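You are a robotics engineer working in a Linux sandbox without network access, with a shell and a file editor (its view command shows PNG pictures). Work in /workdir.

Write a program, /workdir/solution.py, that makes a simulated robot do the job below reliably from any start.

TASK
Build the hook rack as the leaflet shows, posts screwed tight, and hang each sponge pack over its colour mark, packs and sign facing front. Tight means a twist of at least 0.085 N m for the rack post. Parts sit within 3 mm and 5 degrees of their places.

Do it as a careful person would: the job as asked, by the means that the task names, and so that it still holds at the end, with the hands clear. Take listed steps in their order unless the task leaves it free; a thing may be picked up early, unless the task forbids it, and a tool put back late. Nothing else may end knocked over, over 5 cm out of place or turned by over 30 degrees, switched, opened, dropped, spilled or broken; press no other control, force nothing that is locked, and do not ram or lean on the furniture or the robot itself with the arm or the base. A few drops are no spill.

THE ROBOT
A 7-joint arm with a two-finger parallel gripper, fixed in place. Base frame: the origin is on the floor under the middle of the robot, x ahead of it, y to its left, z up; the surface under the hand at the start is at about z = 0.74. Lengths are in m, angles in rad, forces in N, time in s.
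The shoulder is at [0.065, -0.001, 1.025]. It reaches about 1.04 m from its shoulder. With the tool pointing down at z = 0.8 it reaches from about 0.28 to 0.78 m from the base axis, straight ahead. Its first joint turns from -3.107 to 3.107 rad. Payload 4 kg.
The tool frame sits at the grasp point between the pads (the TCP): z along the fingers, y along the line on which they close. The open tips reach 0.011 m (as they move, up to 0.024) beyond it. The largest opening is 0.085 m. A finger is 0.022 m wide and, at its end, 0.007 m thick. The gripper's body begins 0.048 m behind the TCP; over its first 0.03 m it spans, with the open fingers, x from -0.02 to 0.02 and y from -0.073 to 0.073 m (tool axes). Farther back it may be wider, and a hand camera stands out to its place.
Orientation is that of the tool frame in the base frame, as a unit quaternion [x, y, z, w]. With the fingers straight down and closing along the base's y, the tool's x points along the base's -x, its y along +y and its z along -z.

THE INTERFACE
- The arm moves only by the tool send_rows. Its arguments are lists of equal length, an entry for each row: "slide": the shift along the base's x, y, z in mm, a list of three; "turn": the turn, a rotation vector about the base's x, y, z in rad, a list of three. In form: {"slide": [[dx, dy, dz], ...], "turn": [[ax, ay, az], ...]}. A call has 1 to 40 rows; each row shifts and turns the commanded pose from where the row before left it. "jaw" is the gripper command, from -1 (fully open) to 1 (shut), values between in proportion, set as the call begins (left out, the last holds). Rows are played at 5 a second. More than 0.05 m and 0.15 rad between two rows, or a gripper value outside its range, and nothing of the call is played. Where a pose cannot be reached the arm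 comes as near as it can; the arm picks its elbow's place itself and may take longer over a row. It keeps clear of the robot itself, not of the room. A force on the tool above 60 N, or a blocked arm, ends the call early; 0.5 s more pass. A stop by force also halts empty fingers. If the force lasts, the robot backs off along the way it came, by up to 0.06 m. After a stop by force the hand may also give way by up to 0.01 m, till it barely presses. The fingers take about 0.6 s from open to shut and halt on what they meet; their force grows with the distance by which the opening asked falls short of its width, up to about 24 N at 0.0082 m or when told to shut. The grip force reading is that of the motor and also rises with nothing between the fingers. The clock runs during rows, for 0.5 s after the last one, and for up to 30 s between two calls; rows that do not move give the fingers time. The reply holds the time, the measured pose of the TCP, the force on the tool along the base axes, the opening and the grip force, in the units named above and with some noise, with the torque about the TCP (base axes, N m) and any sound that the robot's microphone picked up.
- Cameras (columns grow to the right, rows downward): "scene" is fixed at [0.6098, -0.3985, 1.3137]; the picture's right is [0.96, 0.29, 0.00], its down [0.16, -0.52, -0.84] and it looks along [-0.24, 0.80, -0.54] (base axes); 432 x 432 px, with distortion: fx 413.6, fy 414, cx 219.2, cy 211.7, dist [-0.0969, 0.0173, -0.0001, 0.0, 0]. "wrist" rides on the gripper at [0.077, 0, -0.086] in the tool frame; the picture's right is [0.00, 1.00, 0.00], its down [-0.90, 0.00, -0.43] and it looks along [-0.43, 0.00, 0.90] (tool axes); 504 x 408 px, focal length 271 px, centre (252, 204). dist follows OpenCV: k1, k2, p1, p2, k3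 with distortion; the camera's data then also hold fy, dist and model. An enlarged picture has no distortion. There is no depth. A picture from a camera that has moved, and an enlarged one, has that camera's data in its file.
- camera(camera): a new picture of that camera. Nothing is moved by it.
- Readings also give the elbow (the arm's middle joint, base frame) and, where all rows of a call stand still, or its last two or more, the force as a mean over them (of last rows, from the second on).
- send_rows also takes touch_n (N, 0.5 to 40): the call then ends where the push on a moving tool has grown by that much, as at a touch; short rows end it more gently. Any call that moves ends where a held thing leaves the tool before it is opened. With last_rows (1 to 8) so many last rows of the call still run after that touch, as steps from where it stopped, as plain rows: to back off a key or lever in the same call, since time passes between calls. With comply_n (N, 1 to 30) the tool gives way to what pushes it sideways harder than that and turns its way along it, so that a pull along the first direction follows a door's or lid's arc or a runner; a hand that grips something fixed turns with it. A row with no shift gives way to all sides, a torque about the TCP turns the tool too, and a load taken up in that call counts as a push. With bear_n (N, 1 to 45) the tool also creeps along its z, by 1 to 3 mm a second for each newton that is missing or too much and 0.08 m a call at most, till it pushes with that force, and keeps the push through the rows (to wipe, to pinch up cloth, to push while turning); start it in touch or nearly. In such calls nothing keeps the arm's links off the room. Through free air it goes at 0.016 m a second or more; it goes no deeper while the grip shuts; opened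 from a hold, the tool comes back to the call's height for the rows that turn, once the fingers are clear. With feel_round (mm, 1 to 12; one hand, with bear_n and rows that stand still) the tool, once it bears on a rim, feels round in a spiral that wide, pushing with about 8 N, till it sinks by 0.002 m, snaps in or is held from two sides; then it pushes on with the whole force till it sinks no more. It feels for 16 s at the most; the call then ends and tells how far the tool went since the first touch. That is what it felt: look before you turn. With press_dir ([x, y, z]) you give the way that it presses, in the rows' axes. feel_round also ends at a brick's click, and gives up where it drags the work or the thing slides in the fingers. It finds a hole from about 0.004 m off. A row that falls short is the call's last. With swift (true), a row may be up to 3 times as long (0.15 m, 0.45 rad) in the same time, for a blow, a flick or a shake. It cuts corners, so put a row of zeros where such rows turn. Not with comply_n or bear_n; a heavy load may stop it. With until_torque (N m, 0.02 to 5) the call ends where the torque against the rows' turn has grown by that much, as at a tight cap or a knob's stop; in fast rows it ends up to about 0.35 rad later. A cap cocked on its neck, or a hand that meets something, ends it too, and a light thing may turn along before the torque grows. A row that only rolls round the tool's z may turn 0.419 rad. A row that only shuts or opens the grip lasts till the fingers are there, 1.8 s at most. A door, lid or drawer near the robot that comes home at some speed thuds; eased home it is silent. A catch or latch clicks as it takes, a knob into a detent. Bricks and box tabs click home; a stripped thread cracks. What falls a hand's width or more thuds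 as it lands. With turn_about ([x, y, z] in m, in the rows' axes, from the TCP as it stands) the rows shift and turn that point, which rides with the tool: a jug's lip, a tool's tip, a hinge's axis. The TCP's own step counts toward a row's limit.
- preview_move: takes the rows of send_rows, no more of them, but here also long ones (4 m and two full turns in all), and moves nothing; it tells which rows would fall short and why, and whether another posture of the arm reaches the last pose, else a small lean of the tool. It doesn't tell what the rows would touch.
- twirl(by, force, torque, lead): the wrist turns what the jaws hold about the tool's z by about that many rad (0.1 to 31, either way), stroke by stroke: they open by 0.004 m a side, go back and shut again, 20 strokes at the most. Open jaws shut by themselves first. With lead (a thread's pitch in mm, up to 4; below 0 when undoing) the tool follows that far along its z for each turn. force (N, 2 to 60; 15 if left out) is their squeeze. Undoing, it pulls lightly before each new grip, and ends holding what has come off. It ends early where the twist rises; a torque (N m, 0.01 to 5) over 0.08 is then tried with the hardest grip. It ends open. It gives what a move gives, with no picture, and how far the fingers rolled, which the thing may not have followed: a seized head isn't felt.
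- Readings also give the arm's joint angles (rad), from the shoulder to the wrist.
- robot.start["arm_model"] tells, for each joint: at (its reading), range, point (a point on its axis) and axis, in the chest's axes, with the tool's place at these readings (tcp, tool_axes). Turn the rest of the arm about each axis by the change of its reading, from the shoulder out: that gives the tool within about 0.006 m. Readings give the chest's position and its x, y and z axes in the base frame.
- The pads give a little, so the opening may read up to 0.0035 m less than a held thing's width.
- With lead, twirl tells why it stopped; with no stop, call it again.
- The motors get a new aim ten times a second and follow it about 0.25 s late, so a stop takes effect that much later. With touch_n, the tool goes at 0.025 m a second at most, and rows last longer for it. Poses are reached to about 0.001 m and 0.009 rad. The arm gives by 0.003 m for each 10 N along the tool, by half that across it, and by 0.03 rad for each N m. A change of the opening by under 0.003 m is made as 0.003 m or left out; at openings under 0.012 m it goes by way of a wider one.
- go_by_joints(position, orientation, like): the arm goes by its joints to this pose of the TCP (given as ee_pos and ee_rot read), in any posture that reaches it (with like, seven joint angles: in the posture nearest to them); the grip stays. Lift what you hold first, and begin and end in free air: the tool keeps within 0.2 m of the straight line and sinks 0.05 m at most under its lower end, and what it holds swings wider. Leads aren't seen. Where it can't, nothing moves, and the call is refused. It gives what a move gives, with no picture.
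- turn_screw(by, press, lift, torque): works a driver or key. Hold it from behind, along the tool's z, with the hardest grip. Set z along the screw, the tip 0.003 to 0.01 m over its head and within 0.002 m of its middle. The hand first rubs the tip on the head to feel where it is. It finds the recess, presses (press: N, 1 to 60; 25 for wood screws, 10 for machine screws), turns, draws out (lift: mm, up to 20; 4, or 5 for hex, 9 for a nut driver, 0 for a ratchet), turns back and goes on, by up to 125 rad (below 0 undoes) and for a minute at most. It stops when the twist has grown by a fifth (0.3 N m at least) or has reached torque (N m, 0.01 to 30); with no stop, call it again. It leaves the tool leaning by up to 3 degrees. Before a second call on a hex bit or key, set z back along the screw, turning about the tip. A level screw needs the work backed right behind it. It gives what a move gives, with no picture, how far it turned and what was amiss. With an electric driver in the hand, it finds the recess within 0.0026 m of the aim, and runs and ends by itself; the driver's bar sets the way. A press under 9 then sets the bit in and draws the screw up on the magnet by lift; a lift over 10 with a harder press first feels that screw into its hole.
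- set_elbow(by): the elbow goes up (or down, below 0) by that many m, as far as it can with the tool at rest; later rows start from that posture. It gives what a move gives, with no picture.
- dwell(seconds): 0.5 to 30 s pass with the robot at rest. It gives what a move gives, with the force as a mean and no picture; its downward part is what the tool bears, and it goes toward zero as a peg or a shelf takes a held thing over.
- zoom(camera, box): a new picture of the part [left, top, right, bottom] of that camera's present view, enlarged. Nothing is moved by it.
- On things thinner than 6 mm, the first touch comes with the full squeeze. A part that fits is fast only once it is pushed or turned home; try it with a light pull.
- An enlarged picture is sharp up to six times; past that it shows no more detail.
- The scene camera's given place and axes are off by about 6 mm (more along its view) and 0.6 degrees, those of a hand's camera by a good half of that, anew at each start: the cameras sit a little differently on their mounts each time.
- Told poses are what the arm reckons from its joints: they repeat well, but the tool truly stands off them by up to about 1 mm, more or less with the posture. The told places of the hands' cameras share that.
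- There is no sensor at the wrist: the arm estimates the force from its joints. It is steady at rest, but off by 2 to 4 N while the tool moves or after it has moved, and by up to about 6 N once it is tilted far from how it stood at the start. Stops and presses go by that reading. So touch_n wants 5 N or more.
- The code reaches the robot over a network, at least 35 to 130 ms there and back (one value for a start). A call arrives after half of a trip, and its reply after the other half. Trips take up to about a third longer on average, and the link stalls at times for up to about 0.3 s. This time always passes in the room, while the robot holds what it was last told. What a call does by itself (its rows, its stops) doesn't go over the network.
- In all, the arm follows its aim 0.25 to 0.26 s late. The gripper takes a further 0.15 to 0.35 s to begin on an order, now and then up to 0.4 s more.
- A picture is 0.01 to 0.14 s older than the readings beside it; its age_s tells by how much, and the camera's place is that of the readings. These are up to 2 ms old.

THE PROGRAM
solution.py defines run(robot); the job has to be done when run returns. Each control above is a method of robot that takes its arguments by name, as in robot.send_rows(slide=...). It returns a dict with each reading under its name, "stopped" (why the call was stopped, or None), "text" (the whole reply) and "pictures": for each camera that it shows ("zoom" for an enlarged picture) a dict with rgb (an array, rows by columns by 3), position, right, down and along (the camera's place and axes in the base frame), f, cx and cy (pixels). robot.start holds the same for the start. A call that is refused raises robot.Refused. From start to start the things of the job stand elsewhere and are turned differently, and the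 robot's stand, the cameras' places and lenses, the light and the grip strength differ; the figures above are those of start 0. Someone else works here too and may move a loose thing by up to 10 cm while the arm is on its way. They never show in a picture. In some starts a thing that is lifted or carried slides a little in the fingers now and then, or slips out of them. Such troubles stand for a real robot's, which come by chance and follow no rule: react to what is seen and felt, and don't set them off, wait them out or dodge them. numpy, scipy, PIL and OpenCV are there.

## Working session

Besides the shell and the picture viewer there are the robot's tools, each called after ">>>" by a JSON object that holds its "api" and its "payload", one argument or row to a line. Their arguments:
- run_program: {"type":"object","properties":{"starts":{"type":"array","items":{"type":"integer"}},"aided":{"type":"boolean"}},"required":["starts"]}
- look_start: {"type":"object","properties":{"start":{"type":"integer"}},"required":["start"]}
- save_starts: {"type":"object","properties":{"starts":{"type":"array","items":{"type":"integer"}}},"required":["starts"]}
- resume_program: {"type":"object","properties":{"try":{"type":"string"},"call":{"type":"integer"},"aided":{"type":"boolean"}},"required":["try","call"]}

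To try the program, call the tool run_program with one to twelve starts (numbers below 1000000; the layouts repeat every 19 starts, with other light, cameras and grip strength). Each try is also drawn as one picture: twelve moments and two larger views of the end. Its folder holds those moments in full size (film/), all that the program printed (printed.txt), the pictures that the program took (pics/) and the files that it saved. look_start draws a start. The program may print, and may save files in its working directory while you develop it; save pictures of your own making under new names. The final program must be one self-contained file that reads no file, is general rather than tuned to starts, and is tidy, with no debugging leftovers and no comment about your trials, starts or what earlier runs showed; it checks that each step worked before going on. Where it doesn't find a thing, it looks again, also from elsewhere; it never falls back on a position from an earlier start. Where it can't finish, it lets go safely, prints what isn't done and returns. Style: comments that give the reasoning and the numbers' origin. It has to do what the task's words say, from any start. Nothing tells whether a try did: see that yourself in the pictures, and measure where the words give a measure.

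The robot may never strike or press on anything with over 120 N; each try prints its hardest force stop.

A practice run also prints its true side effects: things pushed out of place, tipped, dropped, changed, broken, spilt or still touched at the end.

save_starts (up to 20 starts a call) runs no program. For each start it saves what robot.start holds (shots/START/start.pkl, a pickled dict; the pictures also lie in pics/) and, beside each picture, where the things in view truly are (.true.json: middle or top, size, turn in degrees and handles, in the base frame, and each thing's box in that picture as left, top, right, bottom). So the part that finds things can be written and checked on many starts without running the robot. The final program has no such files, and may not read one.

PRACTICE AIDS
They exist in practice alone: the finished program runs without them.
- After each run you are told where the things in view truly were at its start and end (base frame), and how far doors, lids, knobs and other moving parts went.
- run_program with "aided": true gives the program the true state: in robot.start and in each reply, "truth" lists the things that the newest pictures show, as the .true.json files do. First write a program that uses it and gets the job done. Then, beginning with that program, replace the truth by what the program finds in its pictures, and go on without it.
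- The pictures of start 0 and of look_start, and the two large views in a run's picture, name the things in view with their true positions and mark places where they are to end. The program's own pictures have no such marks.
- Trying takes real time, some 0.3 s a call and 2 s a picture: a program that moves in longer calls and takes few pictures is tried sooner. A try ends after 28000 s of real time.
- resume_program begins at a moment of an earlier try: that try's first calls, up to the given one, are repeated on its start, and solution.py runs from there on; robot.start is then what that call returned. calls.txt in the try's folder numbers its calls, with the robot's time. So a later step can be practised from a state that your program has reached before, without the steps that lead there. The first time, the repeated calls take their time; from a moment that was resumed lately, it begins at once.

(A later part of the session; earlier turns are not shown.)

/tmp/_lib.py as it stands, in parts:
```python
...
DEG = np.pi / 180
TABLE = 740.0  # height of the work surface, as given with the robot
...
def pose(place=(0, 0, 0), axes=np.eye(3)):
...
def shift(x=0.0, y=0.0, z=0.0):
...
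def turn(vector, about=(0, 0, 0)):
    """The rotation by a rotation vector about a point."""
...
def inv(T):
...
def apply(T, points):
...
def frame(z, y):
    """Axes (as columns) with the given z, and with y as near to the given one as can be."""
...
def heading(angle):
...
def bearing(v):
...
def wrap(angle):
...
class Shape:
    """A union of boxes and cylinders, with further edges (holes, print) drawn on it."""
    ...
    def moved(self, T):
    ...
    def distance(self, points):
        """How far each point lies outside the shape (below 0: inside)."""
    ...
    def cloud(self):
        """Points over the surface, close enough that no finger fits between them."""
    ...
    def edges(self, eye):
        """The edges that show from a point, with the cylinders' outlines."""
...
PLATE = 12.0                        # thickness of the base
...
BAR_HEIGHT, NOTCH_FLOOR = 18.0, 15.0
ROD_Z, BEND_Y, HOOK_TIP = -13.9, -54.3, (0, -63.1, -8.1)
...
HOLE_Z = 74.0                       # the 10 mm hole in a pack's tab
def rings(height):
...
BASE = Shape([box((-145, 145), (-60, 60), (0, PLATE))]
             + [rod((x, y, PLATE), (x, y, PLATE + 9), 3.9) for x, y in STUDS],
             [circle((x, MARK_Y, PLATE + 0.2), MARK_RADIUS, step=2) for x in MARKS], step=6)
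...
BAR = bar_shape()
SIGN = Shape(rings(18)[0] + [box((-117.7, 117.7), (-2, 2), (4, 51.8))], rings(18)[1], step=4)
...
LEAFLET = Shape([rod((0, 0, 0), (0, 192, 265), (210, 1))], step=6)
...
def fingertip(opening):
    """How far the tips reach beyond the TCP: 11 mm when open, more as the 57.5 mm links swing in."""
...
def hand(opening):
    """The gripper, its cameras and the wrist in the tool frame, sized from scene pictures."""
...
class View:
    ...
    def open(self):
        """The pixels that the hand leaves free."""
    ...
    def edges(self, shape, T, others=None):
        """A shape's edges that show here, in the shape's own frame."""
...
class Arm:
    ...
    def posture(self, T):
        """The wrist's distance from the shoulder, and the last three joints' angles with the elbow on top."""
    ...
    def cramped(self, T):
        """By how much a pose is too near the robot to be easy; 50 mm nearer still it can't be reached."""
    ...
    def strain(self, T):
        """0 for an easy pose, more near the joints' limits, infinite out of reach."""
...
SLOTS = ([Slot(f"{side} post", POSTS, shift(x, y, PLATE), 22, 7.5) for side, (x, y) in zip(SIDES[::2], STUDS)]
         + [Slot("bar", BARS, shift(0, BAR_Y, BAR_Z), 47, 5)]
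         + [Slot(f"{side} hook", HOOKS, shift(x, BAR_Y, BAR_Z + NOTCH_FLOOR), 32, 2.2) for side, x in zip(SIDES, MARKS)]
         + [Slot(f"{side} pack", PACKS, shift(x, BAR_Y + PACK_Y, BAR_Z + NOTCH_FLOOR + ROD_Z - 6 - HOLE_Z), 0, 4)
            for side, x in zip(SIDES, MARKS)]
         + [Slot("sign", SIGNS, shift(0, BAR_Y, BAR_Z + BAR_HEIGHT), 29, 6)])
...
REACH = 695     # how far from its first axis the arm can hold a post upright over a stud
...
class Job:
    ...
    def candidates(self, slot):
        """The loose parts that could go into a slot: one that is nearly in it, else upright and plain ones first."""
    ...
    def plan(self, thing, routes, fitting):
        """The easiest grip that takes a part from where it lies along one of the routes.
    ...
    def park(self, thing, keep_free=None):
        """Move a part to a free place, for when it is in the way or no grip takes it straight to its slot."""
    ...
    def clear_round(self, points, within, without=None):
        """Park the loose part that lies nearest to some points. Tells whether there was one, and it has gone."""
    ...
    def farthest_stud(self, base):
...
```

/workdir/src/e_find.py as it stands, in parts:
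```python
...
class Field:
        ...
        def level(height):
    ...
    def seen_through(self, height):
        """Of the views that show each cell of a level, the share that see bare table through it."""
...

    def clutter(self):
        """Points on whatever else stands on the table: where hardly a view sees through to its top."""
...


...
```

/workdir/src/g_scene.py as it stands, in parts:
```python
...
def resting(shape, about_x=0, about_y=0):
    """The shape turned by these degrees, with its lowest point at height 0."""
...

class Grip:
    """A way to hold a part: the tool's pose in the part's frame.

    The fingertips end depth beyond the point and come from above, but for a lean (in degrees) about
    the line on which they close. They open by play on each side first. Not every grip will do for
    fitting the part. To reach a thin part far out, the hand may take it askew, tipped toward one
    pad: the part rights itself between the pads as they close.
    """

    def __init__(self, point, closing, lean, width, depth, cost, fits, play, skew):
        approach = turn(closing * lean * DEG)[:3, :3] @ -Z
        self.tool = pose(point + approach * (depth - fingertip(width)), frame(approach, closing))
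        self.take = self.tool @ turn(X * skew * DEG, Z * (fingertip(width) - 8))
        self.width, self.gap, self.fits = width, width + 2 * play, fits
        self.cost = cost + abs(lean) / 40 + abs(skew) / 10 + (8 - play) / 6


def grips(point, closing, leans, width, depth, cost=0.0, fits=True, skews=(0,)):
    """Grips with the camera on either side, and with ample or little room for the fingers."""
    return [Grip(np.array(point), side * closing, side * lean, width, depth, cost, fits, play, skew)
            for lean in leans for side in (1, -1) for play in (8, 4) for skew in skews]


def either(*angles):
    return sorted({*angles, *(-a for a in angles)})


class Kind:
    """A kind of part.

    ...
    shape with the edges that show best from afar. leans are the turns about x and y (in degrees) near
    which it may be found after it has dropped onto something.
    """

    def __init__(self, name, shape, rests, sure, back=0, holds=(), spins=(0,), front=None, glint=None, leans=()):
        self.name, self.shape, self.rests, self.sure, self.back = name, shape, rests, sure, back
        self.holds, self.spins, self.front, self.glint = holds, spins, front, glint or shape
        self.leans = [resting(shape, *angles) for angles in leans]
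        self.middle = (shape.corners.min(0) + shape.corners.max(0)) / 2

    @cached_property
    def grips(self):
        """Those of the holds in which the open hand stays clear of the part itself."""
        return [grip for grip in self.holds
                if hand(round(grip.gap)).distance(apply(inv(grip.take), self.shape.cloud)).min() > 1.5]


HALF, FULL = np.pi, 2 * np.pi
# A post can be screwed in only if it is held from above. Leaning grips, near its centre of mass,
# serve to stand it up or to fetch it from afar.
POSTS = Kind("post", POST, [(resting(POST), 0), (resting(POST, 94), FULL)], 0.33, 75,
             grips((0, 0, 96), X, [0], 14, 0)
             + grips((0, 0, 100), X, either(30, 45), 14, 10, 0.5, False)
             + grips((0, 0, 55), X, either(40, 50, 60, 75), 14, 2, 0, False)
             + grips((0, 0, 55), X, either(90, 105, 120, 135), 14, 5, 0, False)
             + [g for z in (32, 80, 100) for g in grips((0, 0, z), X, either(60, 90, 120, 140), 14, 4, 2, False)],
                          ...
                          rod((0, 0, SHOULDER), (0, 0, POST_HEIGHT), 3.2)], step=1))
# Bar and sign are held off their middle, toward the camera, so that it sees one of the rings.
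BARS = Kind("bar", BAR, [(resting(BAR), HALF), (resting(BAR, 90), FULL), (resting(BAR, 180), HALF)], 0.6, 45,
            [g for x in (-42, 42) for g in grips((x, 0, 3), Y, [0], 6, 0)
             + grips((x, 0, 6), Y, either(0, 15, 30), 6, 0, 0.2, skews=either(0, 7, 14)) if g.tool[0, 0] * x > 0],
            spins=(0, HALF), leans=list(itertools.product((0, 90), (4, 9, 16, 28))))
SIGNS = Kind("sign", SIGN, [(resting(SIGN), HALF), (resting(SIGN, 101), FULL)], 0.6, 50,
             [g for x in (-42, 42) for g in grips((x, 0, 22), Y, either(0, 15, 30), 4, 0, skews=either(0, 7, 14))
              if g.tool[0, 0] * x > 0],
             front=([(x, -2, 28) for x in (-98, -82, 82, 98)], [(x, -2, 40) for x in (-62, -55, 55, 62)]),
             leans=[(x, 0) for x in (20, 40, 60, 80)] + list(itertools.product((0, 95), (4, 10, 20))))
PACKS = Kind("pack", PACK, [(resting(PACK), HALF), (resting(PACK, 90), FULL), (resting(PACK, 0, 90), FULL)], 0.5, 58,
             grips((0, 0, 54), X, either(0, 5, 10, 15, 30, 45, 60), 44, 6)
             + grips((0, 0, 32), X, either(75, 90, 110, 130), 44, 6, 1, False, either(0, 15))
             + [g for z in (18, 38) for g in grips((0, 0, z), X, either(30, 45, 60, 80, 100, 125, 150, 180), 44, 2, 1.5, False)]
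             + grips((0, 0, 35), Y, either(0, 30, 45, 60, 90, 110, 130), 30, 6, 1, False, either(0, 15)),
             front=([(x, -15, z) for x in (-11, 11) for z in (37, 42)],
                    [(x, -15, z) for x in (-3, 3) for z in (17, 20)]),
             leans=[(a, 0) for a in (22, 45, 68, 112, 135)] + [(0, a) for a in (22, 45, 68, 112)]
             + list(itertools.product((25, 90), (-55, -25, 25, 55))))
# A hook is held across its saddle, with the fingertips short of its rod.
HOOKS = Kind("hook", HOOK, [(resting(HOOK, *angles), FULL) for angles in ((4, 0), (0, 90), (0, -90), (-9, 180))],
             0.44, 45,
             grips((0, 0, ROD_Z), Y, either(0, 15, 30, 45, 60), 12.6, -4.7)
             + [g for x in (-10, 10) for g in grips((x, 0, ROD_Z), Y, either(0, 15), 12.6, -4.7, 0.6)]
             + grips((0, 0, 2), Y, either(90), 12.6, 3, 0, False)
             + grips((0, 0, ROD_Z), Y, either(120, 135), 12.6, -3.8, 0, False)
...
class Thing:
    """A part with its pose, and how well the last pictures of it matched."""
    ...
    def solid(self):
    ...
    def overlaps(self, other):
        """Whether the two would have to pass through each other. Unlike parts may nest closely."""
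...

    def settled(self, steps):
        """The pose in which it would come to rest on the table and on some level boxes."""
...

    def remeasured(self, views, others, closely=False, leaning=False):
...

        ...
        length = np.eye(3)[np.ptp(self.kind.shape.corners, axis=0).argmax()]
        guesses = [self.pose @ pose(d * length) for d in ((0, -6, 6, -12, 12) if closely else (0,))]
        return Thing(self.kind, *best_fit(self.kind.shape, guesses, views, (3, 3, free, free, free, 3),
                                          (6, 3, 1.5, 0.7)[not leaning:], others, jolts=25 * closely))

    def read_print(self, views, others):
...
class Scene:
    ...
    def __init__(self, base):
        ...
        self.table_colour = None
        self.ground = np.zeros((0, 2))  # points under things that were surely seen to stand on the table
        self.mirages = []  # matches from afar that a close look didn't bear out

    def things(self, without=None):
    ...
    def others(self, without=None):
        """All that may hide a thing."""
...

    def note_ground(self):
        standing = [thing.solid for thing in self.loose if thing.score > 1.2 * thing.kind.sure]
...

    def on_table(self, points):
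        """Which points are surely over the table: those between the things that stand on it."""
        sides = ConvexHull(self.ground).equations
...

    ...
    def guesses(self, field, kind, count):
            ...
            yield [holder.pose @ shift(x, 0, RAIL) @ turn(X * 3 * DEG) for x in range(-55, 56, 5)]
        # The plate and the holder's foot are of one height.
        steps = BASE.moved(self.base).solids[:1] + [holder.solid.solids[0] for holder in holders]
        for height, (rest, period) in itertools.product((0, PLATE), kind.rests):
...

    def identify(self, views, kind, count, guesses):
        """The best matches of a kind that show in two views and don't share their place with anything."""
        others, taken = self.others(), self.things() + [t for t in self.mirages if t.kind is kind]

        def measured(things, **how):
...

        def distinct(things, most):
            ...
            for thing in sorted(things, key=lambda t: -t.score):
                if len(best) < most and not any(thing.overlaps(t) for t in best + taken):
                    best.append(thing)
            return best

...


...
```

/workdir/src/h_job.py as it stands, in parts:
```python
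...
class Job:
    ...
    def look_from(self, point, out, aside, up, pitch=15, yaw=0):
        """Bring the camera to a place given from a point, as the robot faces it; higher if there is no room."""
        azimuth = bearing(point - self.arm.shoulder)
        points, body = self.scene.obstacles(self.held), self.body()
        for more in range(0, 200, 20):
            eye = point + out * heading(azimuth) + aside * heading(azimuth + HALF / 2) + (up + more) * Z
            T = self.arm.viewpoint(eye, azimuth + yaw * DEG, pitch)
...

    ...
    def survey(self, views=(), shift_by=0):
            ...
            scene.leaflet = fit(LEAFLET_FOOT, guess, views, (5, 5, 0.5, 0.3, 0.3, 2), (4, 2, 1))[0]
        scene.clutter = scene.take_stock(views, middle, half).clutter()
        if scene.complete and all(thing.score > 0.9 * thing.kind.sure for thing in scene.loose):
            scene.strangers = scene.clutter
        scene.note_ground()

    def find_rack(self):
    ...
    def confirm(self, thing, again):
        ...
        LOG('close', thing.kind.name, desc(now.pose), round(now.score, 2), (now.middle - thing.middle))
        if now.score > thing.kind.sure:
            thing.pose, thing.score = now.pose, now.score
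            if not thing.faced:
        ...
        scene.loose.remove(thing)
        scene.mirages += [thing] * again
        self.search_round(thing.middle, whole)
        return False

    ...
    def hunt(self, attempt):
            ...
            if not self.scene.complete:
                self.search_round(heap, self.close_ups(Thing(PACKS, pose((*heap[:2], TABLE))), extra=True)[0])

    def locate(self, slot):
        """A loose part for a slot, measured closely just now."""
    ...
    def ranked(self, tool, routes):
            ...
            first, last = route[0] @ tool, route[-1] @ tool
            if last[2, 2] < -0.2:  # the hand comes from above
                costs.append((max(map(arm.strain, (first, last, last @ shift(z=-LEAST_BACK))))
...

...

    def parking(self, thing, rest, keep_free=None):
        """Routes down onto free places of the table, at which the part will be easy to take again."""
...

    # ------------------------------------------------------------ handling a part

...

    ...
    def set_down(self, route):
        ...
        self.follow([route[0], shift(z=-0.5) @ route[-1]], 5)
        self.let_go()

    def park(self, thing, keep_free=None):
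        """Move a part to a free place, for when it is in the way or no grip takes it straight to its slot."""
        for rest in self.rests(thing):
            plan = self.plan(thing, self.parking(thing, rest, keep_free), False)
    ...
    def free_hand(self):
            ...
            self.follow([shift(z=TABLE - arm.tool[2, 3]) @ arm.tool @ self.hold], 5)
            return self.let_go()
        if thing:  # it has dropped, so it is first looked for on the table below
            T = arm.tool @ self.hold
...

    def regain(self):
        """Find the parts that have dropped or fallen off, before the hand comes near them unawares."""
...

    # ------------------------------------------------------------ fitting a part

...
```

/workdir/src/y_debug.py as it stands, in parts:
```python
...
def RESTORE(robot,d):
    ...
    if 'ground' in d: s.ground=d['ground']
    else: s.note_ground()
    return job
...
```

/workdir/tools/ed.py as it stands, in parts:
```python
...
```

View /workdir/view/a.png

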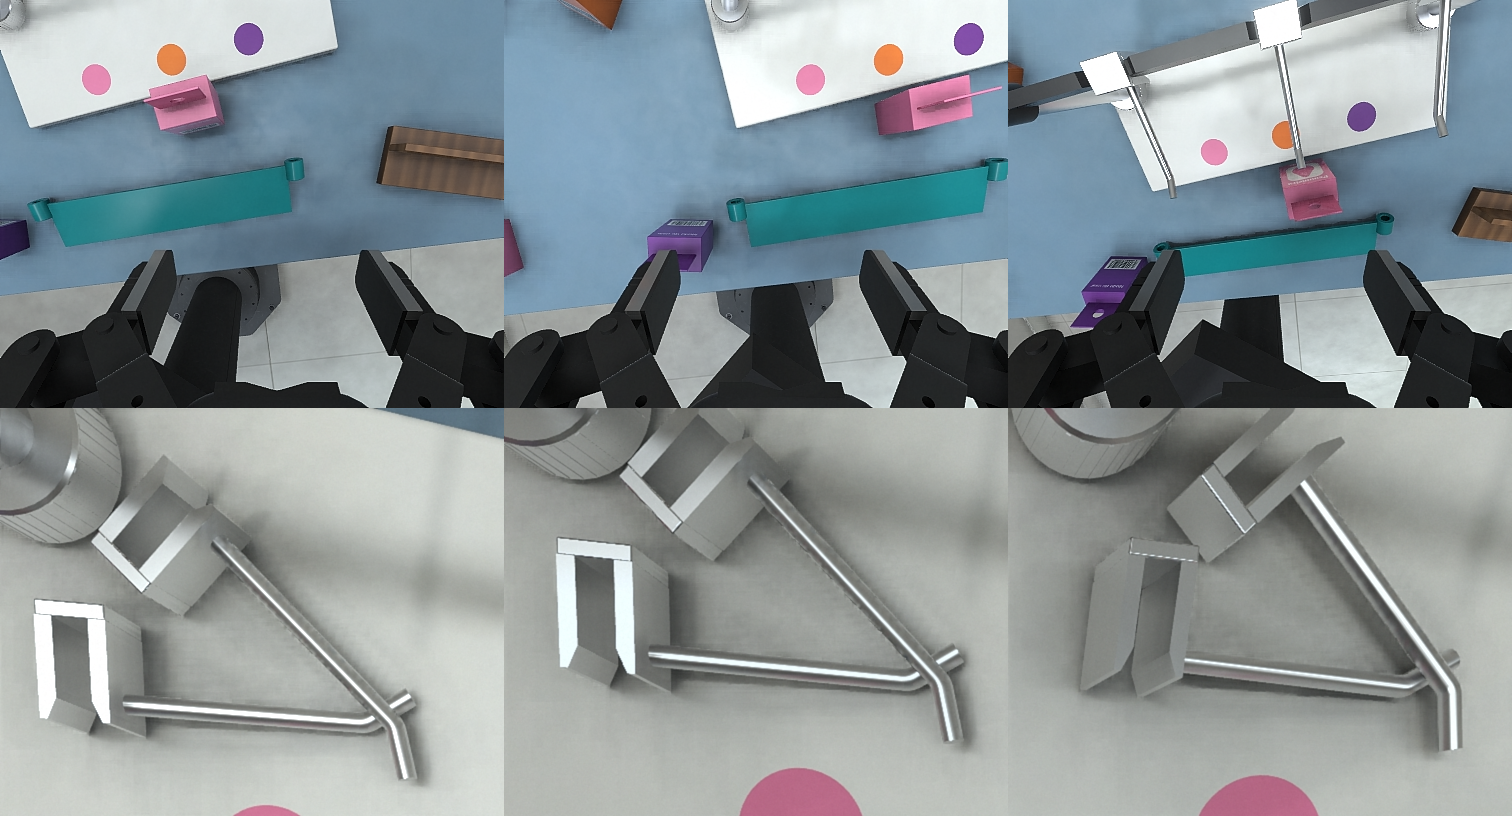

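```bash
cd /workdir && cp -r src /tmp/src_ctx5 && cat > /tmp/e1.py <<'E'
exec(open('/workdir/tools/ed.py').read())
G='src/g_scene.py'; H='src/h_job.py'; F='src/e_find.py'
# ---- grips
between(G,'class Grip:','def either(','''class Grip:
    """A way to hold a part: the tool's pose in the part's frame.

    The fingertips end depth beyond the point and come along down, but for a lean (in degrees) about
    the line on which they close. They open by play on each side first. Not every grip will do for
    fitting the part. To reach a thin part far out, the hand may take it askew, tipped toward one
    pad: the part rights itself between the pads as they close.
    """

    def __init__(self, point, closing, down, lean, width, depth, cost, fits, play, skew):
        approach = turn(closing * lean * DEG)[:3, :3] @ down
        self.tool = pose(point + approach * (depth - fingertip(width)), frame(approach, closing))
        self.take = self.tool @ turn(X * skew * DEG, Z * (fingertip(width) - 8))
        self.width, self.gap, self.fits = width, width + 2 * play, fits
        self.cost = cost + abs(lean) / 40 + abs(skew) / 10 + (8 - play) / 6


def grips(point, closing, leans, width, depth, cost=0.0, fits=True, skews=(0,), down=-Z):
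    """Grips with the camera on either side, and with ample or little room for the fingers."""
    return [Grip(np.array(point), side * closing, down, side * lean, width, depth, cost, fits, play, skew)
            for lean in leans for side in (1, -1) for play in (8, 4) for skew in skews]


''')
sub(G,'''    which it may be found after it has dropped onto something.
    """

    def __init__(self, name, shape, rests, sure, back=0, holds=(), spins=(0,), front=None, glint=None, leans=()):
''','''    which it may be found after it has dropped onto something. props are the turns about x at which
    it is let go when no grip can stand it up at once: it then leans on a post, or topples on.
    """

    def __init__(self, name, shape, rests, sure, back=0, holds=(), spins=(0,), front=None, glint=None,
                 leans=(), props=()):
''')
sub(G,'''        self.middle = (shape.corners.min(0)''','''        self.props = [shift(z=2.5) @ resting(shape, angle) for angle in props]  # the lower finger needs room
        self.middle = (shape.corners.min(0)''')
between(G,'# Bar and sign are held off their middle','PACKS = Kind(','''# Bar and sign are held off their middle, toward the camera, so that it sees one of the rings.
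# A bar that lies on its side is fitted with the hand level. One on its back is toppled on its side.
BARS = Kind("bar", BAR, [(resting(BAR), HALF), (resting(BAR, 90), FULL), (resting(BAR, 180), HALF)], 0.6, 45,
            [g for x in (-42, 42) for g in grips((x, 0, 3), Y, [0], 6, 0)
             + grips((x, 0, 6), Y, either(0, 15, 30), 6, 0, 0.2, skews=either(0, 7, 14)) if g.tool[0, 0] * x > 0]
            + [g for x in (-35, 35) for g in grips((x, 0, 9), Z, either(20, 35, 50), 18, -1, 1, down=Y)
               + grips((x, 0, 5), Y, either(0, 15), 6, 0, 1, False, down=Z)],
            spins=(0, HALF), leans=list(itertools.product((0, 90), (4, 9, 16, 28))), props=[125])
# A sign that lies flat is taken by a ring, short of the ring's middle so that the lower finger stays
# off the table as the sign is propped up. At 48 degrees it needs a friction of 0.35 not to slide.
SIGNS = Kind("sign", SIGN, [(resting(SIGN), HALF), (resting(SIGN, 101), FULL)], 0.6, 50,
             [g for x, cost in ((-42, 0), (42, 0), (-85, 1.5), (85, 1.5))
              for g in grips((x, 0, 22 + 8 * cost), Y, either(0, 15, 30), 4, 0, cost, skews=either(0, 7, 14))
              if g.tool[0, 0] * x > 0]
             + [g for x in (-130.5, 130.5) for down in (Y, -Y)
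                for g in grips((x, 0, 9), Z, either(0, 15), 18, -1, 1, False, down=down)],
             front=([(x, -2, 28) for x in (-98, -82, 82, 98)], [(x, -2, 40) for x in (-62, -55, 55, 62)]),
             leans=[(x, 0) for x in (20, 40, 60, 80)] + list(itertools.product((0, 95), (4, 10, 20))),
             props=either(48))
''')
sub(G,'''        guesses = [self.pose @ pose(d * length) for d in ((0, -6, 6, -12, 12) if closely else (0,))]
''','''        guesses = [self.pose @ pose(d * length) for d in ((0, -6, 6, -12, 12) if closely else (0,))]
        if closely and self.kind is BARS:  # only its shallow notches tell which way up it is
            guesses += [T @ turn(Y * HALF, BARS.middle) for T in guesses]
''')
sub(G,'''    def settled(self, steps):''','''    def same_as(self, other):
        return other.kind is self.kind and np.abs(apply(other.pose - self.pose, self.kind.shape.corners)).max() < 6

    def settled(self, steps):''')
between(G,'    def note_ground(self):','    def on_table(','''    def possible(self, thing):
        """A match that reaches well into the table or the base is a false one."""
        points = apply(thing.pose, thing.kind.shape.cloud[::3])
        plate = Shape(BASE.solids[:1]).moved(self.base)
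        return points[:, 2].min() > TABLE - 5 and plate.distance(points).min() > -4.5

    def note_ground(self, bare):
        """Note what is surely table. The floor may look the same, so bare points count only in the
        rectangle that the standing things span; the leaflet stands square to the table's edges."""
        standing = [thing.solid for thing in self.loose if thing.score > 1.2 * thing.kind.sure]
        corners = np.vstack([s.corners for s in [*standing, BASE.moved(self.base), LEAFLET.moved(self.leaflet)]])
        corners = corners[corners[:, 2] < TABLE + 6]
        spanned, square = apply(inv(self.leaflet), corners)[:, :2], apply(inv(self.leaflet), bare)[:, :2]
        within = ((square > spanned.min(0) - 10) & (square < spanned.max(0) + 10)).all(1)
        ground = np.vstack([self.ground, corners[:, :2], bare[within, :2]])
        self.ground = ground[ConvexHull(ground).vertices]

''')
sub(G,'"""Which points are surely over the table: those between the things that stand on it."""','"""Which points are surely over the table."""')
sub(G,'# points under things that were surely seen to stand on the table','# the outline of what is surely table')
sub(G,'''        # The plate and the holder's foot are of one height.
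''','''        # A part that slipped just as it was fitted may hang in the rack, if not in its place.
        if kind is HOOKS and "bar" in self.fitted:
            yield [self.base @ shift(x, BAR_Y, BAR_Z + NOTCH_FLOOR + 1.5) @ turn(Z * spin) @ turn(X * HOOK_SAG)
                   for x in range(-105, 106, 7) for spin in (0, HALF)]
        for hook in (thing for thing in self.fitted.values() if thing.kind is HOOKS and kind is PACKS):
            yield [pose(apply(hook.pose, (0, y, ROD_Z - 3)) - HOLE_Z * Z, self.base[:3, :3]) @ turn(Z * yaw * DEG)
                   for y in range(-56, -19, 6) for yaw in either(0, 15, 30)]
        # The plate and the holder's foot are of one height.
''')
sub(G,'''        others, taken = self.others(), self.things() + [t for t in self.mirages if t.kind is kind]
''','''        others, taken = self.others(), self.things()
''')
sub(G,'''                if len(best) < most and not any(thing.overlaps(t) for t in best + taken):
''','''                if (len(best) < most and self.possible(thing) and not any(map(thing.same_as, self.mirages))
                        and not any(map(thing.overlaps, best + taken))):
''')
between(F,'    @cached_property\n    def past_edge','    def clutter(','''    @cached_property
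    def top(self):
        """The cells amid what looks like table, and a little way from its edge."""
        top = cv2.morphologyEx(np.uint8(self.seen_through(0) > 0.6), cv2.MORPH_OPEN, np.ones((5, 5)))
        if top.any():
            cv2.fillConvexPoly(top, cv2.convexHull(cv2.findNonZero(top)), 1)
        return cv2.erode(top, np.ones((5, 5))) > 0

    @property
    def past_edge(self):
        """The cells behind the table's near edge. Before it lies the floor."""
        return np.maximum.accumulate(self.top) | ~self.top.any(0)

''')
sub(H,'''        scene.clutter = scene.take_stock(views, middle, half).clutter()
''','''        field = scene.take_stock(views, middle, half)
        scene.clutter = field.clutter()
''')
sub(H,"        scene.note_ground()\n","        scene.note_ground(field.grid[field.top])\n")
sub(H,'''        if now.score > thing.kind.sure:
            thing.pose''','''        if now.score > thing.kind.sure and scene.possible(now):
            thing.pose''')
sub(H,"scene.mirages += [thing] * again\n","scene.mirages += [thing] * (again and thing.score > 0)\n")
sub(H,'''            if last[2, 2] < -0.2:  # the hand comes from above''','''            if last[2, 2] < 0.1:  # the hand doesn't come from below''')
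between(H,'    def parking(self','    # ------------------------------------------------------------ handling','''    def free_places(self, thing, rest, points):
        """For each turn about the vertical, the places on the table that are roomy and near, the best first."""
        scene, kind, origin = self.scene, thing.kind, self.arm.shoulder * [1, 1, 0] + TABLE * Z
        azimuth, tree = bearing(scene.base[:3, 3] - origin), cKDTree(points[:, :2])
        spots = np.array([origin + radius * heading(azimuth + swing)
                          for radius in range(300, 660, 20) for swing in np.arange(-400, 400, 20) / radius])
        spots = spots[scene.on_table(spots)]
        outline = np.vstack([kind.shape.corners[::2], kind.shape.cloud[::len(kind.shape.cloud) // 50]])
        for yaw in [0] if kind is POSTS and rest[2, 2] > 0.9 else np.arange(12) * FULL / 12:
            turned = turn(Z * yaw) @ shift(*-apply(rest, kind.middle)[:2]) @ rest
            covered = (spots[:, None] + apply(turned, outline))[..., :2]
            room = tree.query(covered)[0].min(1).clip(0, 45) * scene.on_table(covered).all(1)
            chosen = []
            for i in np.argsort(np.linalg.norm(spots - thing.middle, axis=1) / 20 - room):
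                if room[i] > 12 and all(np.linalg.norm(spots[i] - other) > 45 for other in chosen):
                    chosen.append(spots[i])
            yield [pose(spot) @ turned for spot in chosen[:30]]

    def places_at_posts(self, rest, points):
        """For each post, the poses all round it in which the sign leans on it like a ladder."""
        rest = turn(Z * HALF * (rest[1, 2] < 0)) @ rest
        gap = apply(rest, SIGN.corners)[:, 1].max() + 8.5  # from the post's axis; the shaft's radius is 7
        for post in (thing for thing in self.scene.fitted.values() if thing.kind is POSTS):
            places = [pose((*post.pose[:2, 3], TABLE)) @ turn(Z * yaw) @ shift(x, -gap) @ rest
                      for x in (-20, 20, -45, 45) for yaw in np.arange(36) * FULL / 36]
            yield [P for P in places if self.scene.on_table(apply(P, SIGN.corners)).all()
                   and clearance(points, SIGN, P) > 0.8]

    def parking(self, thing, rest, keep_free=None):
        """Routes down to places on the table at which the part will be easy to take again."""
        arm, kind, points = self.arm, thing.kind, self.scene.obstacles(thing)
        if keep_free is not None:
            points = np.vstack([points, keep_free])
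        # Grips with which the part can later be fitted or stood up, or else be turned from its back on its side.
        onward = [(turn(Z * spin) @ grip.take, grip.gap) for grip in kind.grips for spin in kind.spins
                  if (grip.fits or grip.tool[2, 2] < -0.64 or rest[2, 2] < -0.5)
                  and (rest @ turn(Z * spin) @ grip.take)[2, 2] < -0.6]

        def handy(P):
            return any(arm.strain(P @ tool) < 0.5 and clearance(points, hand(round(gap)), P @ tool) > 2.5
                       for tool, gap in onward)

        propped = kind is SIGNS and 0.5 < rest[2, 2] < 0.8
        lists = list(self.places_at_posts(rest, points) if propped else self.free_places(thing, rest, points))
        return [[shift(z=25) @ P, P] for places in lists
                for P in itertools.islice(filter(handy, places), max(6, 24 // len(lists)))]

    def rests(self, thing):
        """The ways to set a part down: upright if possible, else more so than it lies, else as it lies."""
        kind, as_it_lies = thing.kind, pose(axes=thing.pose[:3, :3])
        upright, *others = (rest for rest, _ in kind.rests)
        rests = [upright, *(rest for rest in others + kind.props if rest[2, 2] > thing.pose[2, 2] + 0.3),
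                 shift(z=-apply(as_it_lies, kind.shape.corners)[:, 2].min()) @ as_it_lies]
        # A hook is let go just above the table, as the fingertips may reach lower than it does.
        return [shift(z=2.5 * (kind is HOOKS)) @ rest for rest in rests]

''')
sub(H,'''            return self.let_go()
''','''            self.let_go()
            # It may have slid far in the fingers, so its height is better told by the table.
            thing.pose = shift(z=TABLE - thing.solid.corners[:, 2].min()) @ thing.pose
            return
''')
between(H,'    def regain(self):','    # ------------------------------------------------------------ fitting','''    def check_doubts(self):
        """Look closely at the parts that have dropped, or that matched only weakly from afar."""
        for _ in range(5):
            doubtful = [t for t in self.scene.loose if t.kind.holds and t.score < 0.9 * t.kind.sure]
            if doubtful:
                self.confirm(min(doubtful, key=lambda thing: thing.score), True)

    def regain(self):
        """Find all loose parts again, before the hand comes near one unawares."""
        self.check_doubts()
        if not self.scene.complete:
            self.hunt(self.setbacks)

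''')
sub(H,'''                self.search_round(heap, self.close_ups(Thing(PACKS, pose((*heap[:2], TABLE))), extra=True)[0])
''','''                self.search_round(heap, self.close_ups(Thing(PACKS, pose((*heap[:2], TABLE))), extra=True)[0])
        self.check_doubts()
''')
sub(H,'''        for more in range(0, 200, 20):
            eye = point + out * heading(azimuth)''','''        for nearer, more in itertools.product((0, 70, 140, 210), range(0, 200, 20)):
            eye = point + (out - nearer) * heading(azimuth)''')
sub(H,'as the robot faces it; higher if there is no room."""','as the robot faces it.\n\n        If there is no room or reach for that, it goes higher, and then nearer to the robot.\n        """')
E
python /tmp/e1.py && sed -i 's/    else: s.note_ground()/    else: s.note_ground(np.zeros((0,3)))/' src/y_debug.py && cat tools/synth.py | head -60
```

```text
exec(open('/workdir/tools/dev.py').read())
_LOG=LOG
def LOG(*a): pass
def synth(s,flip=0):
    job=RESTORE(None,load('/workdir/runs/013_start0/snap0.pkl')); sc=job.scene; T={}
    for f in glob.glob(f'/workdir/shots/{s}/pics/*.true.json'):
        for t in json.load(open(f))['things']: T[(t['name'],tuple(t['centre']))]=t
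    sc.loose=[]; sc.leaflet=None; cl=[np.zeros((0,3))]
    for t in T.values():
        c=1000*np.array(t['centre']); R=turn(Z*t.get('yaw',0)*DEG); n=t['name']
        K={'rack post':POSTS,'notched bar':BARS,'saddle hook':HOOKS,'hook rack sign':SIGNS,'hook holder':HOLDERS}.get(n,PACKS if 'sponge pack' in n else None)
        if n=='hook rack base': sc.base=pose((*c[:2],TABLE))@R
        elif n=='hook rack leaflet': sc.leaflet=pose((*c[:2],TABLE))@R@shift(y=-96)
        elif K:
            if K is POSTS and c[2]<780: R=R@turn(Z*(90+180*flip)*DEG)@turn(X*94*DEG)
            if K is HOOKS: R=R@turn(X*t['tilt']*DEG)
            P=pose(c)@R@pose(-K.middle)
            if K is POSTS and c[2]<780: P=shift(z=TABLE-apply(P,POST.corners)[:,2].min())@P
            th=Thing(K,P)
            if K is PACKS: th.colour=job.mark_colours[['pink','orange','purple'].index(n.split()[0])]
            sc.loose.append(th)
        elif 'size' in t and 'flap' not in n and 'wall' not in n:
            h=500*np.array(t['size'])+8; cl.append(apply(pose(c)@R,Shape([box(*[(-x,x) for x in h])],step=5).cloud))
    if sc.leaflet is None: sc.leaflet=pose(sc.base[:3,3]+245*heading(38*DEG))@turn(Z*-52*DEG)@shift(y=-96)
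    sc.clutter=np.vstack(cl); sc.ground=np.zeros((0,2)); sc.note_ground()
    return job
def chain(job):
    out=[]; sc=job.scene
    for slot in job.undone():
        steps=''
        for _ in range(4):
            thing=job.candidates(slot)[0]
            plan=job.plan(thing,[job.route(slot)],True)
            if plan: break
            for k,rest in enumerate(job.rests(thing)):
                p=job.plan(thing,job.parking(thing,rest),False)
                if p: thing.pose=p[2][-1]; steps+='ul'[k]; break
            else: steps+='X'; break
        if plan:
            g=plan[0]; lean=np.degrees(np.arccos(-g.tool[2,2])); sk=not np.allclose(g.take,g.tool)
            steps+=f"{lean:.0f}"+'s'*sk+'t'*(g.gap-g.width<10)
        else: steps+='FAIL'
        sc.loose.remove(thing); sc.fitted[slot.name]=thing; thing.pose=job.route(slot)[-1]@(turn(X*3*DEG) if slot.kind is HOOKS else np.eye(4))
        out.append(steps)
    return out
if __name__=='__main__':
    for s in map(int,sys.argv[1:]):
        t=time.time(); job=synth(s%100,s//100); B=job.scene.base
        r=[round(np.linalg.norm((apply(B,(*p,0))-job.arm.shoulder)[:2])) for p in STUDS]
        print(s,r,round(bearing(B[:3,0])/DEG),*chain(job),f'({time.time()-t:.0f}s)',flush=True)
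```

```bash
cd /workdir && sed -i 's/sc.ground=np.zeros((0,2)); sc.note_ground()/sc.ground=np.zeros((0,2)); sc.note_ground(apply(sc.leaflet,[(x,y,0) for x in range(-500,500,10) for y in range(-600,200,10)]))/' tools/synth.py && cat > tools/drops.py <<'E'
__name__='x'
exec(open('/workdir/tools/synth.py').read())
class Dry(Job):
    def confirm(s,t,again): return True
    def pick(s,t,g,start): s.held,s.grip=t,g; s.trace.append(f"{t.kind.name[0]}{np.degrees(np.arccos(-(start@g.take)[2,2])):.0f}")
    def carry(s,P): pass
    def set_down(s,route):
        t=s.held; t.pose=route[-1]; s.trace[-1]+=f">{np.degrees(np.arccos(t.pose[2,2].clip(-1,1))):.0f}"
        if t.kind is BARS and -0.8<t.pose[2,2]<-0.3:
            t.pose=pose((*t.pose[:2,3],TABLE))@turn(Z*bearing(t.pose[:3,0]))@turn(Z*HALF*(t.pose[2,1]<0))@resting(BAR,90)
        s.held=None
    def push(s,*a): pass
def attempt(job,slot,thing):
    for _ in range(6):
        route=job.route(slot); plan=job.plan(thing,[route],True)
        if plan: job.trace.append('fit'); return True
        cloud=thing.kind.shape.cloud[::4]
        if not (job.clear_round(np.vstack([apply(P,cloud) for P in route]),8,thing) or job.park(thing) or job.clear_round(apply(thing.pose,cloud),60,thing) or (hasattr(job,'shove') and job.shove(thing))): return False
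    return False
def case(seed,names):
    rng=np.random.default_rng(seed); job=synth(int(rng.integers(19))); job.__class__=Dry; job.trace=[]; sc=job.scene
    B=sc.base; far=job.farthest_stud(B)
    if far>REACH: sc.base=B=B@shift(y=-(far-REACH+25))
    idx=rng.choice([i for i,s in enumerate(SLOTS) if s.kind.name in names])
    for slot in SLOTS[:idx]:
        t=job.candidates(slot)[0]; sc.loose.remove(t); sc.fitted[slot.name]=t; t.pose=job.route(slot)[-1]@(turn(X*3*DEG) if slot.kind is HOOKS else np.eye(4))
    slot=SLOTS[idx]; t=job.candidates(slot)[0]; a=t.middle; b=apply(job.route(slot)[-1],t.kind.middle); pts=sc.obstacles(t)
    for _ in range(300):
        u=np.clip(rng.uniform(-0.2,1.4),0,1); p=a+u*(b-a)+rng.normal(size=3)*(25+25*(t.kind is POSTS))
        rest=t.kind.rests[rng.integers(1,len(t.kind.rests))][0]
        yaw=rng.uniform(0,FULL) if t.kind not in (BARS,SIGNS) else bearing(B[:3,0])+rng.normal()*0.15+HALF*rng.integers(2)
        rest=shift(*-apply(rest,t.kind.middle)[:2])@rest
        if t.kind is SIGNS and rng.random()<.5: rest=rest@turn(Z*HALF)
        P=pose((*p[:2],TABLE))@turn(Z*yaw)@rest; c=apply(inv(B),apply(P,t.kind.shape.corners))
        on=(np.abs(c[:,:2])<(145,60)).all(1)
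        if on.all(): P=shift(z=PLATE)@P
        elif on.any(): continue
        if t.kind.shape.distance(apply(inv(shift(z=1.5)@P),pts)).min()>0.8 and sc.on_table(apply(P,t.kind.shape.corners)).all(): break
    t.pose=P
    return job,slot,t
if sys.argv[0].endswith('drops.py'):
    names=sys.argv[1].split(','); bad=0
    for seed in range(int(sys.argv[2]),int(sys.argv[3])):
        t0=time.time(); job,slot,t=case(seed,names); where=apply(inv(job.scene.base),t.middle).round().astype(int); tilt=np.degrees(np.arccos(t.pose[2,2]))
        ok=attempt(job,slot,t); bad+=not ok
        if not ok or len(sys.argv)>4: print(seed,slot.name,where,round(tilt),*job.trace,'' if ok else 'FAIL',f'{time.time()-t0:.0f}s',flush=True)
    print(names,'failed',bad)
E
(timeout 550 python tools/drops.py sign,bar 0 16 v > /tmp/o1.txt 2>&1 &  timeout 550 python tools/drops.py post 0 24 v > /tmp/o2.txt 2>&1; wait); cat /tmp/o1.txt /tmp/o2.txt
```

```text
0 sign [34 97  7] 101 s11>48 fit  3s
1 sign [ -3 -17  19] 101 FAIL 3s
2 bar [  11 -183    9] 180 b0>180 b0>180 b0>180 b0>180 b0>180 b0>180 FAIL 22s
3 bar [  -5 -156    9] 90 b20>90 b20>90 b20>90 b20>90 b20>90 b20>90 FAIL 11s
4 sign [ -6 -12  19] 101 FAIL 3s
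5 sign [  28 -118    7] 101 s11>48 fit  3s
6 sign [ -55 -131    7] 101 s11>48 s50>0 fit  3s
7 sign [ -47 -132    7] 101 s11>48 fit  2s
8 bar [  63 -183    9] 90 fit  0s
9 sign [ -56 -118    7] 101 s11>48 s50>0 fit  4s
10 sign [-95 -94   7] 101 s11>48 fit  3s
11 bar [-4  6 21] 180 b0>180 b0>180 b0>180 b0>180 b0>180 b0>180 FAIL 12s
12 bar [ -49 -165    9] 90 fit  0s
13 sign [ -54 -143    7] 101 FAIL 3s
14 sign [  62 -131    7] 101 s11>48 fit  3s
15 sign [ -19 -119    7] 101 s11>48 fit  2s
['sign', 'bar'] failed 6
0 right post [-194   58   10] 94 p34>0 fit  3s
1 right post [256  72  10] 94 p24>0 fit  3s
2 left post [173  80  10] 94 p4>0 fit  5s
3 left post [-134  102   10] 94 p34>0 fit  3s
4 right post [180 128  10] 94 p11>94 p44>0 fit  8s
5 right post [222  53  10] 94 p34>0 fit  4s
6 right post [181  57  10] 94 p19>0 fit  4s
7 right post [248 -52  10] 94 p44>0 fit  3s
8 left post [ 75 148  10] 94 p16>94 p44>0 fit  8s
9 right post [234  83  10] 94 p24>0 fit  3s
10 right post [210 115  10] 94 p16>94 p44>0 fit  5s
11 left post [217  41  10] 94 p16>94 p44>0 fit  5s
12 left post [-123   87   10] 94 p26>94 p44>0 fit  7s
13 right post [162  65  10] 94 p44>0 fit  2s
14 right post [212 -20  10] 94 p19>0 fit  3s
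15 right post [206  -4  10] 94 p19>0 fit  5s
16 right post [-106 -126   10] 94 p24>0 fit  3s
17 right post [ 83 119  10] 94 p44>0 fit  2s
18 left post [-135  124   10] 94 p34>0 fit  4s
19 left post [237  28  10] 94 p24>0 fit  3s
20 left post [-209  106   10] 94 p24>0 fit  3s
21 right post [202  78  10] 94 p19>0 fit  4s
22 left post [183 115  10] 94 p54>0 fit  2s
23 right post [233 -31  10] 94 p19>0 fit  4s
['post'] failed 0
```

```bash
cd /workdir && sed -i 's/and (rest @ turn(Z \* spin) @ grip.take)\[2, 2\] < -0.6\]/and (rest @ turn(Z * spin) @ grip.take)[2, 2] < -0.55]/' src/h_job.py && cat > /tmp/t3.py <<'E'
exec(open('/workdir/tools/drops.py').read())
job,slot,t=case(3,['sign','bar']); arm=job.arm; pts=job.scene.obstacles(t)
route=job.route(slot)
for g in BARS.grips:
    if abs(g.tool[2,1])>.9 and g.gap>30:
        for S in (np.eye(4),turn(Z*HALF)):
            T=route[-1]@S@g.tool
            if np.isfinite(arm.strain(T)) or 0: 
                st=[(round(arm.strain(t.pose@S2@g.take),1),round(clearance(pts,hand(round(g.gap)),t.pose@S2@g.take),1),round(clearance(pts,hand(round(g.width)),t.pose@S2@g.take),1)) for S2 in (np.eye(4),turn(Z*HALF)) if (t.pose@S2@g.take)[2,2]<0]
                print(g.tool[:3,2],np.array(arm.posture(T)),round(arm.strain(T),1),round(arm.strain(T@shift(z=-30)),1),clearance(pts,hand(26),T).round(1),np.array(st))
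job,slot,t=case(13,['sign','bar']); pts=job.scene.obstacles(t)
for g in SIGNS.grips:
    T=t.pose@g.take
    if T[2,2]<-.8 and g.gap<30: print(round(job.arm.strain(T),1),round(clearance(pts,hand(round(g.gap)),T),1),end=' | ')
for r in job.rests(t): print(len(job.parking(t,r)))
E
python /tmp/t3.py 2>&1 | tail -30
```

```text
[0.77 0.64 0.  ] [429.09   1.87   1.55  -1.51] 1.1 1.0 5.5 [[  0. -13. -13.]]
[0.77 0.64 0.  ] [429.09   1.87   1.55   1.63] 1.1 1.0 6.9 [[0.6 1.6 0.9]]
Traceback (most recent call last):
  File "/tmp/t3.py", line 10, in <module>
    print(g.tool[:3,2],np.array(arm.posture(T)),round(arm.strain(T),1),round(arm.strain(T@shift(z=-30)),1),clearance(pts,hand(26),T).round(1),np.array(st))
                                                                                                           ^^^^^^^^^^^^^^^^^^^^^^^^^^^^^^^
AttributeError: 'int' object has no attribute 'round'
```

```bash
cd /workdir && cat > /tmp/e2.py <<'E'
exec(open('/workdir/tools/ed.py').read())
G='src/g_scene.py'
sub(G,'''            + [g for x in (-35, 35) for g in grips((x, 0, 9), Z, either(20, 35, 50), 18, -1, 1, down=Y)
''','''            + [g for x in (-35, 35) for g in grips((x, 0, 9), Z, either(25, 35), 18, 0, 1, down=Y)
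               + grips((x, -3, 9), Z, either(45, 55), 18, 0, 1, down=Y)
''')
E
python /tmp/e2.py; cat > /tmp/t3.py <<'E'
exec(open('/workdir/tools/drops.py').read())
job,slot,t=case(13,['sign','bar']); pts=job.scene.obstacles(t)
for g in SIGNS.grips:
    T=t.pose@g.take
    if T[2,2]<-.8 and g.gap<30: print(round(job.arm.strain(T),1),round(clearance(pts,hand(round(g.gap)),T),1),end=' | ')
for r in job.rests(t): print(len(job.parking(t,r)))
E
python /tmp/t3.py; (timeout 550 python tools/drops.py bar 0 14 v > /tmp/o1.txt 2>&1 &  timeout 550 python tools/drops.py hook,pack 0 70 > /tmp/o2.txt 2>&1; wait); cat /tmp/o1.txt /tmp/o2.txt
```

```text
0.0 4.9 | 0.5 4.9 | 0.4 7.8 | 0.4 7.8 | inf 7.8 | inf 7.8 | 0.6 4.9 | 0.1 4.9 | 60
24
24
0
0 bar [ 6 76  9] 180 b0>125 b25>90 b25>90 b25>90 b25>90 b25>90 FAIL 10s
1 bar [ 138 -153    9] 90 fit  0s
2 bar [  11 -183    9] 90 fit  0s
3 bar [  -5 -156    9] 90 s0>0 fit  3s
4 bar [  3 -12  21] 90 fit  0s
5 bar [ -17 -185    9] 180 b0>125 b25>90 b25>90 b25>90 b25>90 b25>90 FAIL 13s
6 bar [  70 -168    9] 180 b0>125 b25>90 b25>90 b25>90 b25>90 b25>90 FAIL 7s
7 bar [ -45 -181    9] 90 fit  0s
8 bar [  63 -183    9] 90 fit  0s
9 bar [ 179 -163    9] 180 b0>125 b25>90 b25>90 b25>90 b25>90 b25>90 FAIL 8s
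10 bar [  73 -146    9] 180 b0>180 b0>180 b0>180 b0>180 b0>180 b0>180 FAIL 14s
11 bar [  9 -43  21] 90 fit  1s
12 bar [ -49 -165    9] 180 b0>125 b25>90 b25>90 b25>90 b25>90 b25>90 FAIL 8s
13 bar [ -90 -177    9] 180 b0>125 p0>0 p0>0 b25>90 b25>90 b25>90 FAIL 14s
['bar'] failed 7
0 left pack [-45 -14  34] 90 FAIL 1s
1 left pack [-40 -15  34] 90 FAIL 1s
5 middle pack [-12   3  27] 90 FAIL 1s
8 middle hook [ 153 -107    8] 90 h30>90 h30>90 h30>90 h30>90 h30>90 h30>90 FAIL 8s
11 left hook [-42   3  19] 171 h46>90 h0>90 h30>90 h30>90 h30>90 h30>90 FAIL 7s
12 middle hook [ 1 32 20] 90 FAIL 1s
14 middle pack [21  5 34] 90 FAIL 1s
18 right hook [29 40 19] 171 FAIL 2s
20 middle hook [-113  100    8] 90 FAIL 1s
22 right hook [ 76 -13  19] 171 s0>0 FAIL 5s
24 middle hook [  70 -180    8] 90 h30>90 h30>90 h30>90 h30>90 h30>90 h30>90 FAIL 9s
26 right hook [-183  178    8] 90 h0>90 h30>90 h30>90 h30>90 h30>90 h30>90 FAIL 7s
27 middle pack [-10   4  27] 90 FAIL 1s
28 right pack [ 77 -12  34] 90 FAIL 1s
33 right hook [-20 119   7] 171 s0>0 h46>90 h0>90 h30>90 h30>90 h30>90 FAIL 11s
34 left hook [-85  11  19] 171 FAIL 3s
35 right hook [ 39 -36  20] 90 FAIL 1s
36 middle hook [  90 -169    8] 90 s0>0 s0>0 s0>0 s0>0 s0>0 s0>0 FAIL 11s
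38 right hook [98 19 20] 90 h30>90 h30>90 h30>90 h30>90 h30>90 h30>90 FAIL 9s
40 middle pack [45  9 27] 90 FAIL 2s
42 middle pack [-17  14  34] 90 FAIL 1s
44 left hook [ 143 -113    7] 171 h46>90 h0>90 h30>90 h30>90 h30>90 h30>90 FAIL 9s
45 left pack [-79   0  34] 90 FAIL 1s
47 middle pack [ 1  2 34] 90 FAIL 1s
48 right hook [107 -17  19] 171 FAIL 2s
53 left hook [-25   1  20] 90 s0>0 FAIL 3s
57 middle pack [ 21 -14  27] 90 FAIL 1s
58 middle hook [-13  -7  19] 171 FAIL 2s
60 middle hook [-21  19  20] 90 FAIL 1s
63 left pack [-96 -31  34] 90 FAIL 1s
66 right pack [ 72 -17  34] 90 FAIL 1s
68 right hook [83 18 19] 171 FAIL 2s
69 left pack [-35  14  34] 90 FAIL 1s
['hook', 'pack'] failed 33
```

```bash
cd /workdir && cat > /tmp/t4.py <<'E'
exec(open('/workdir/tools/drops.py').read())
def strain2(arm,T,lim):
    (d,tw,b,r),c=arm.posture(T),arm.cramped(T)
    return c<50 and d<arm.upper+arm.fore-12 and 0.25<b<1.9 and abs(tw)<lim and abs(r)<3.0
for seed in (0,5,66):
    job,slot,t=case(seed,['hook','pack']); sc=job.scene; pts=sc.obstacles(t); arm=job.arm
    pts=pts[np.linalg.norm(pts-sc.base[:3,3],axis=1)<450]
    print(slot.name,np.linalg.norm((sc.base[:3,3]-arm.shoulder)[:2]).round(),(wrap(bearing(sc.base[:3,1])-bearing(sc.base[:3,3]-arm.shoulder))/DEG).round())
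    for y in (55,35,15,-5,-25):
        row=[]
        for x in (-70,-35,0,35,70):
            n=[0,0]
            for lean in (20,35,50,62):
                for az in np.arange(16)*FULL/16:
                    z=np.sin(lean*DEG)*heading(az)-np.cos(lean*DEG)*Z
                    for roll in np.arange(8)*FULL/8:
                        T=pose(apply(sc.base,(x,y,24)),frame(z,heading(az+HALF/2)))@turn(Z*roll)@shift(z=-fingertip(0))
                        if strain2(arm,T,2.7) and clearance(pts,hand(0),T)>2:
                            n[1]+=1; n[0]+=strain2(arm,T,2.1)
            row.append(f'{n[0]:3d}/{n[1]:3d}')
        print(y,*row)
E
timeout 550 python /tmp/t4.py
```

```text
left pack 651.0 -158.0
55  42/ 44  41/ 44  35/ 38  32/ 34  13/ 17
35  20/ 30  18/ 21  14/ 17  14/ 15   8/ 12
15   6/ 19   8/ 18  10/ 12   2/  3   7/  7
-5   2/  7   3/  8   2/  5   5/  5  12/ 12
-25   0/  1   1/  4   2/  2   3/  5  17/ 17
middle pack 574.0 1.0
55   0/  0   0/  0   0/  0   0/  0   3/  3
35   0/  0   1/  2   1/  3   0/  1   4/  5
15   0/  0   2/  5   1/  2   4/  4  15/ 15
-5   7/  9   2/  6   4/  6   2/ 10  29/ 36
-25  33/ 48  21/ 29  13/ 19  18/ 32  50/ 57
right pack 587.0 13.0
55   0/  0   0/  0   0/  0   0/  0   0/  1
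35   0/  0   0/  0   0/  0   2/  2   4/  6
15   0/  0   0/  0   0/  0   6/  9  19/ 23
-5   4/  6   3/  4   4/  5  16/ 22  45/ 48
-25  26/ 36  15/ 21  18/ 25  36/ 43  58/ 67
```

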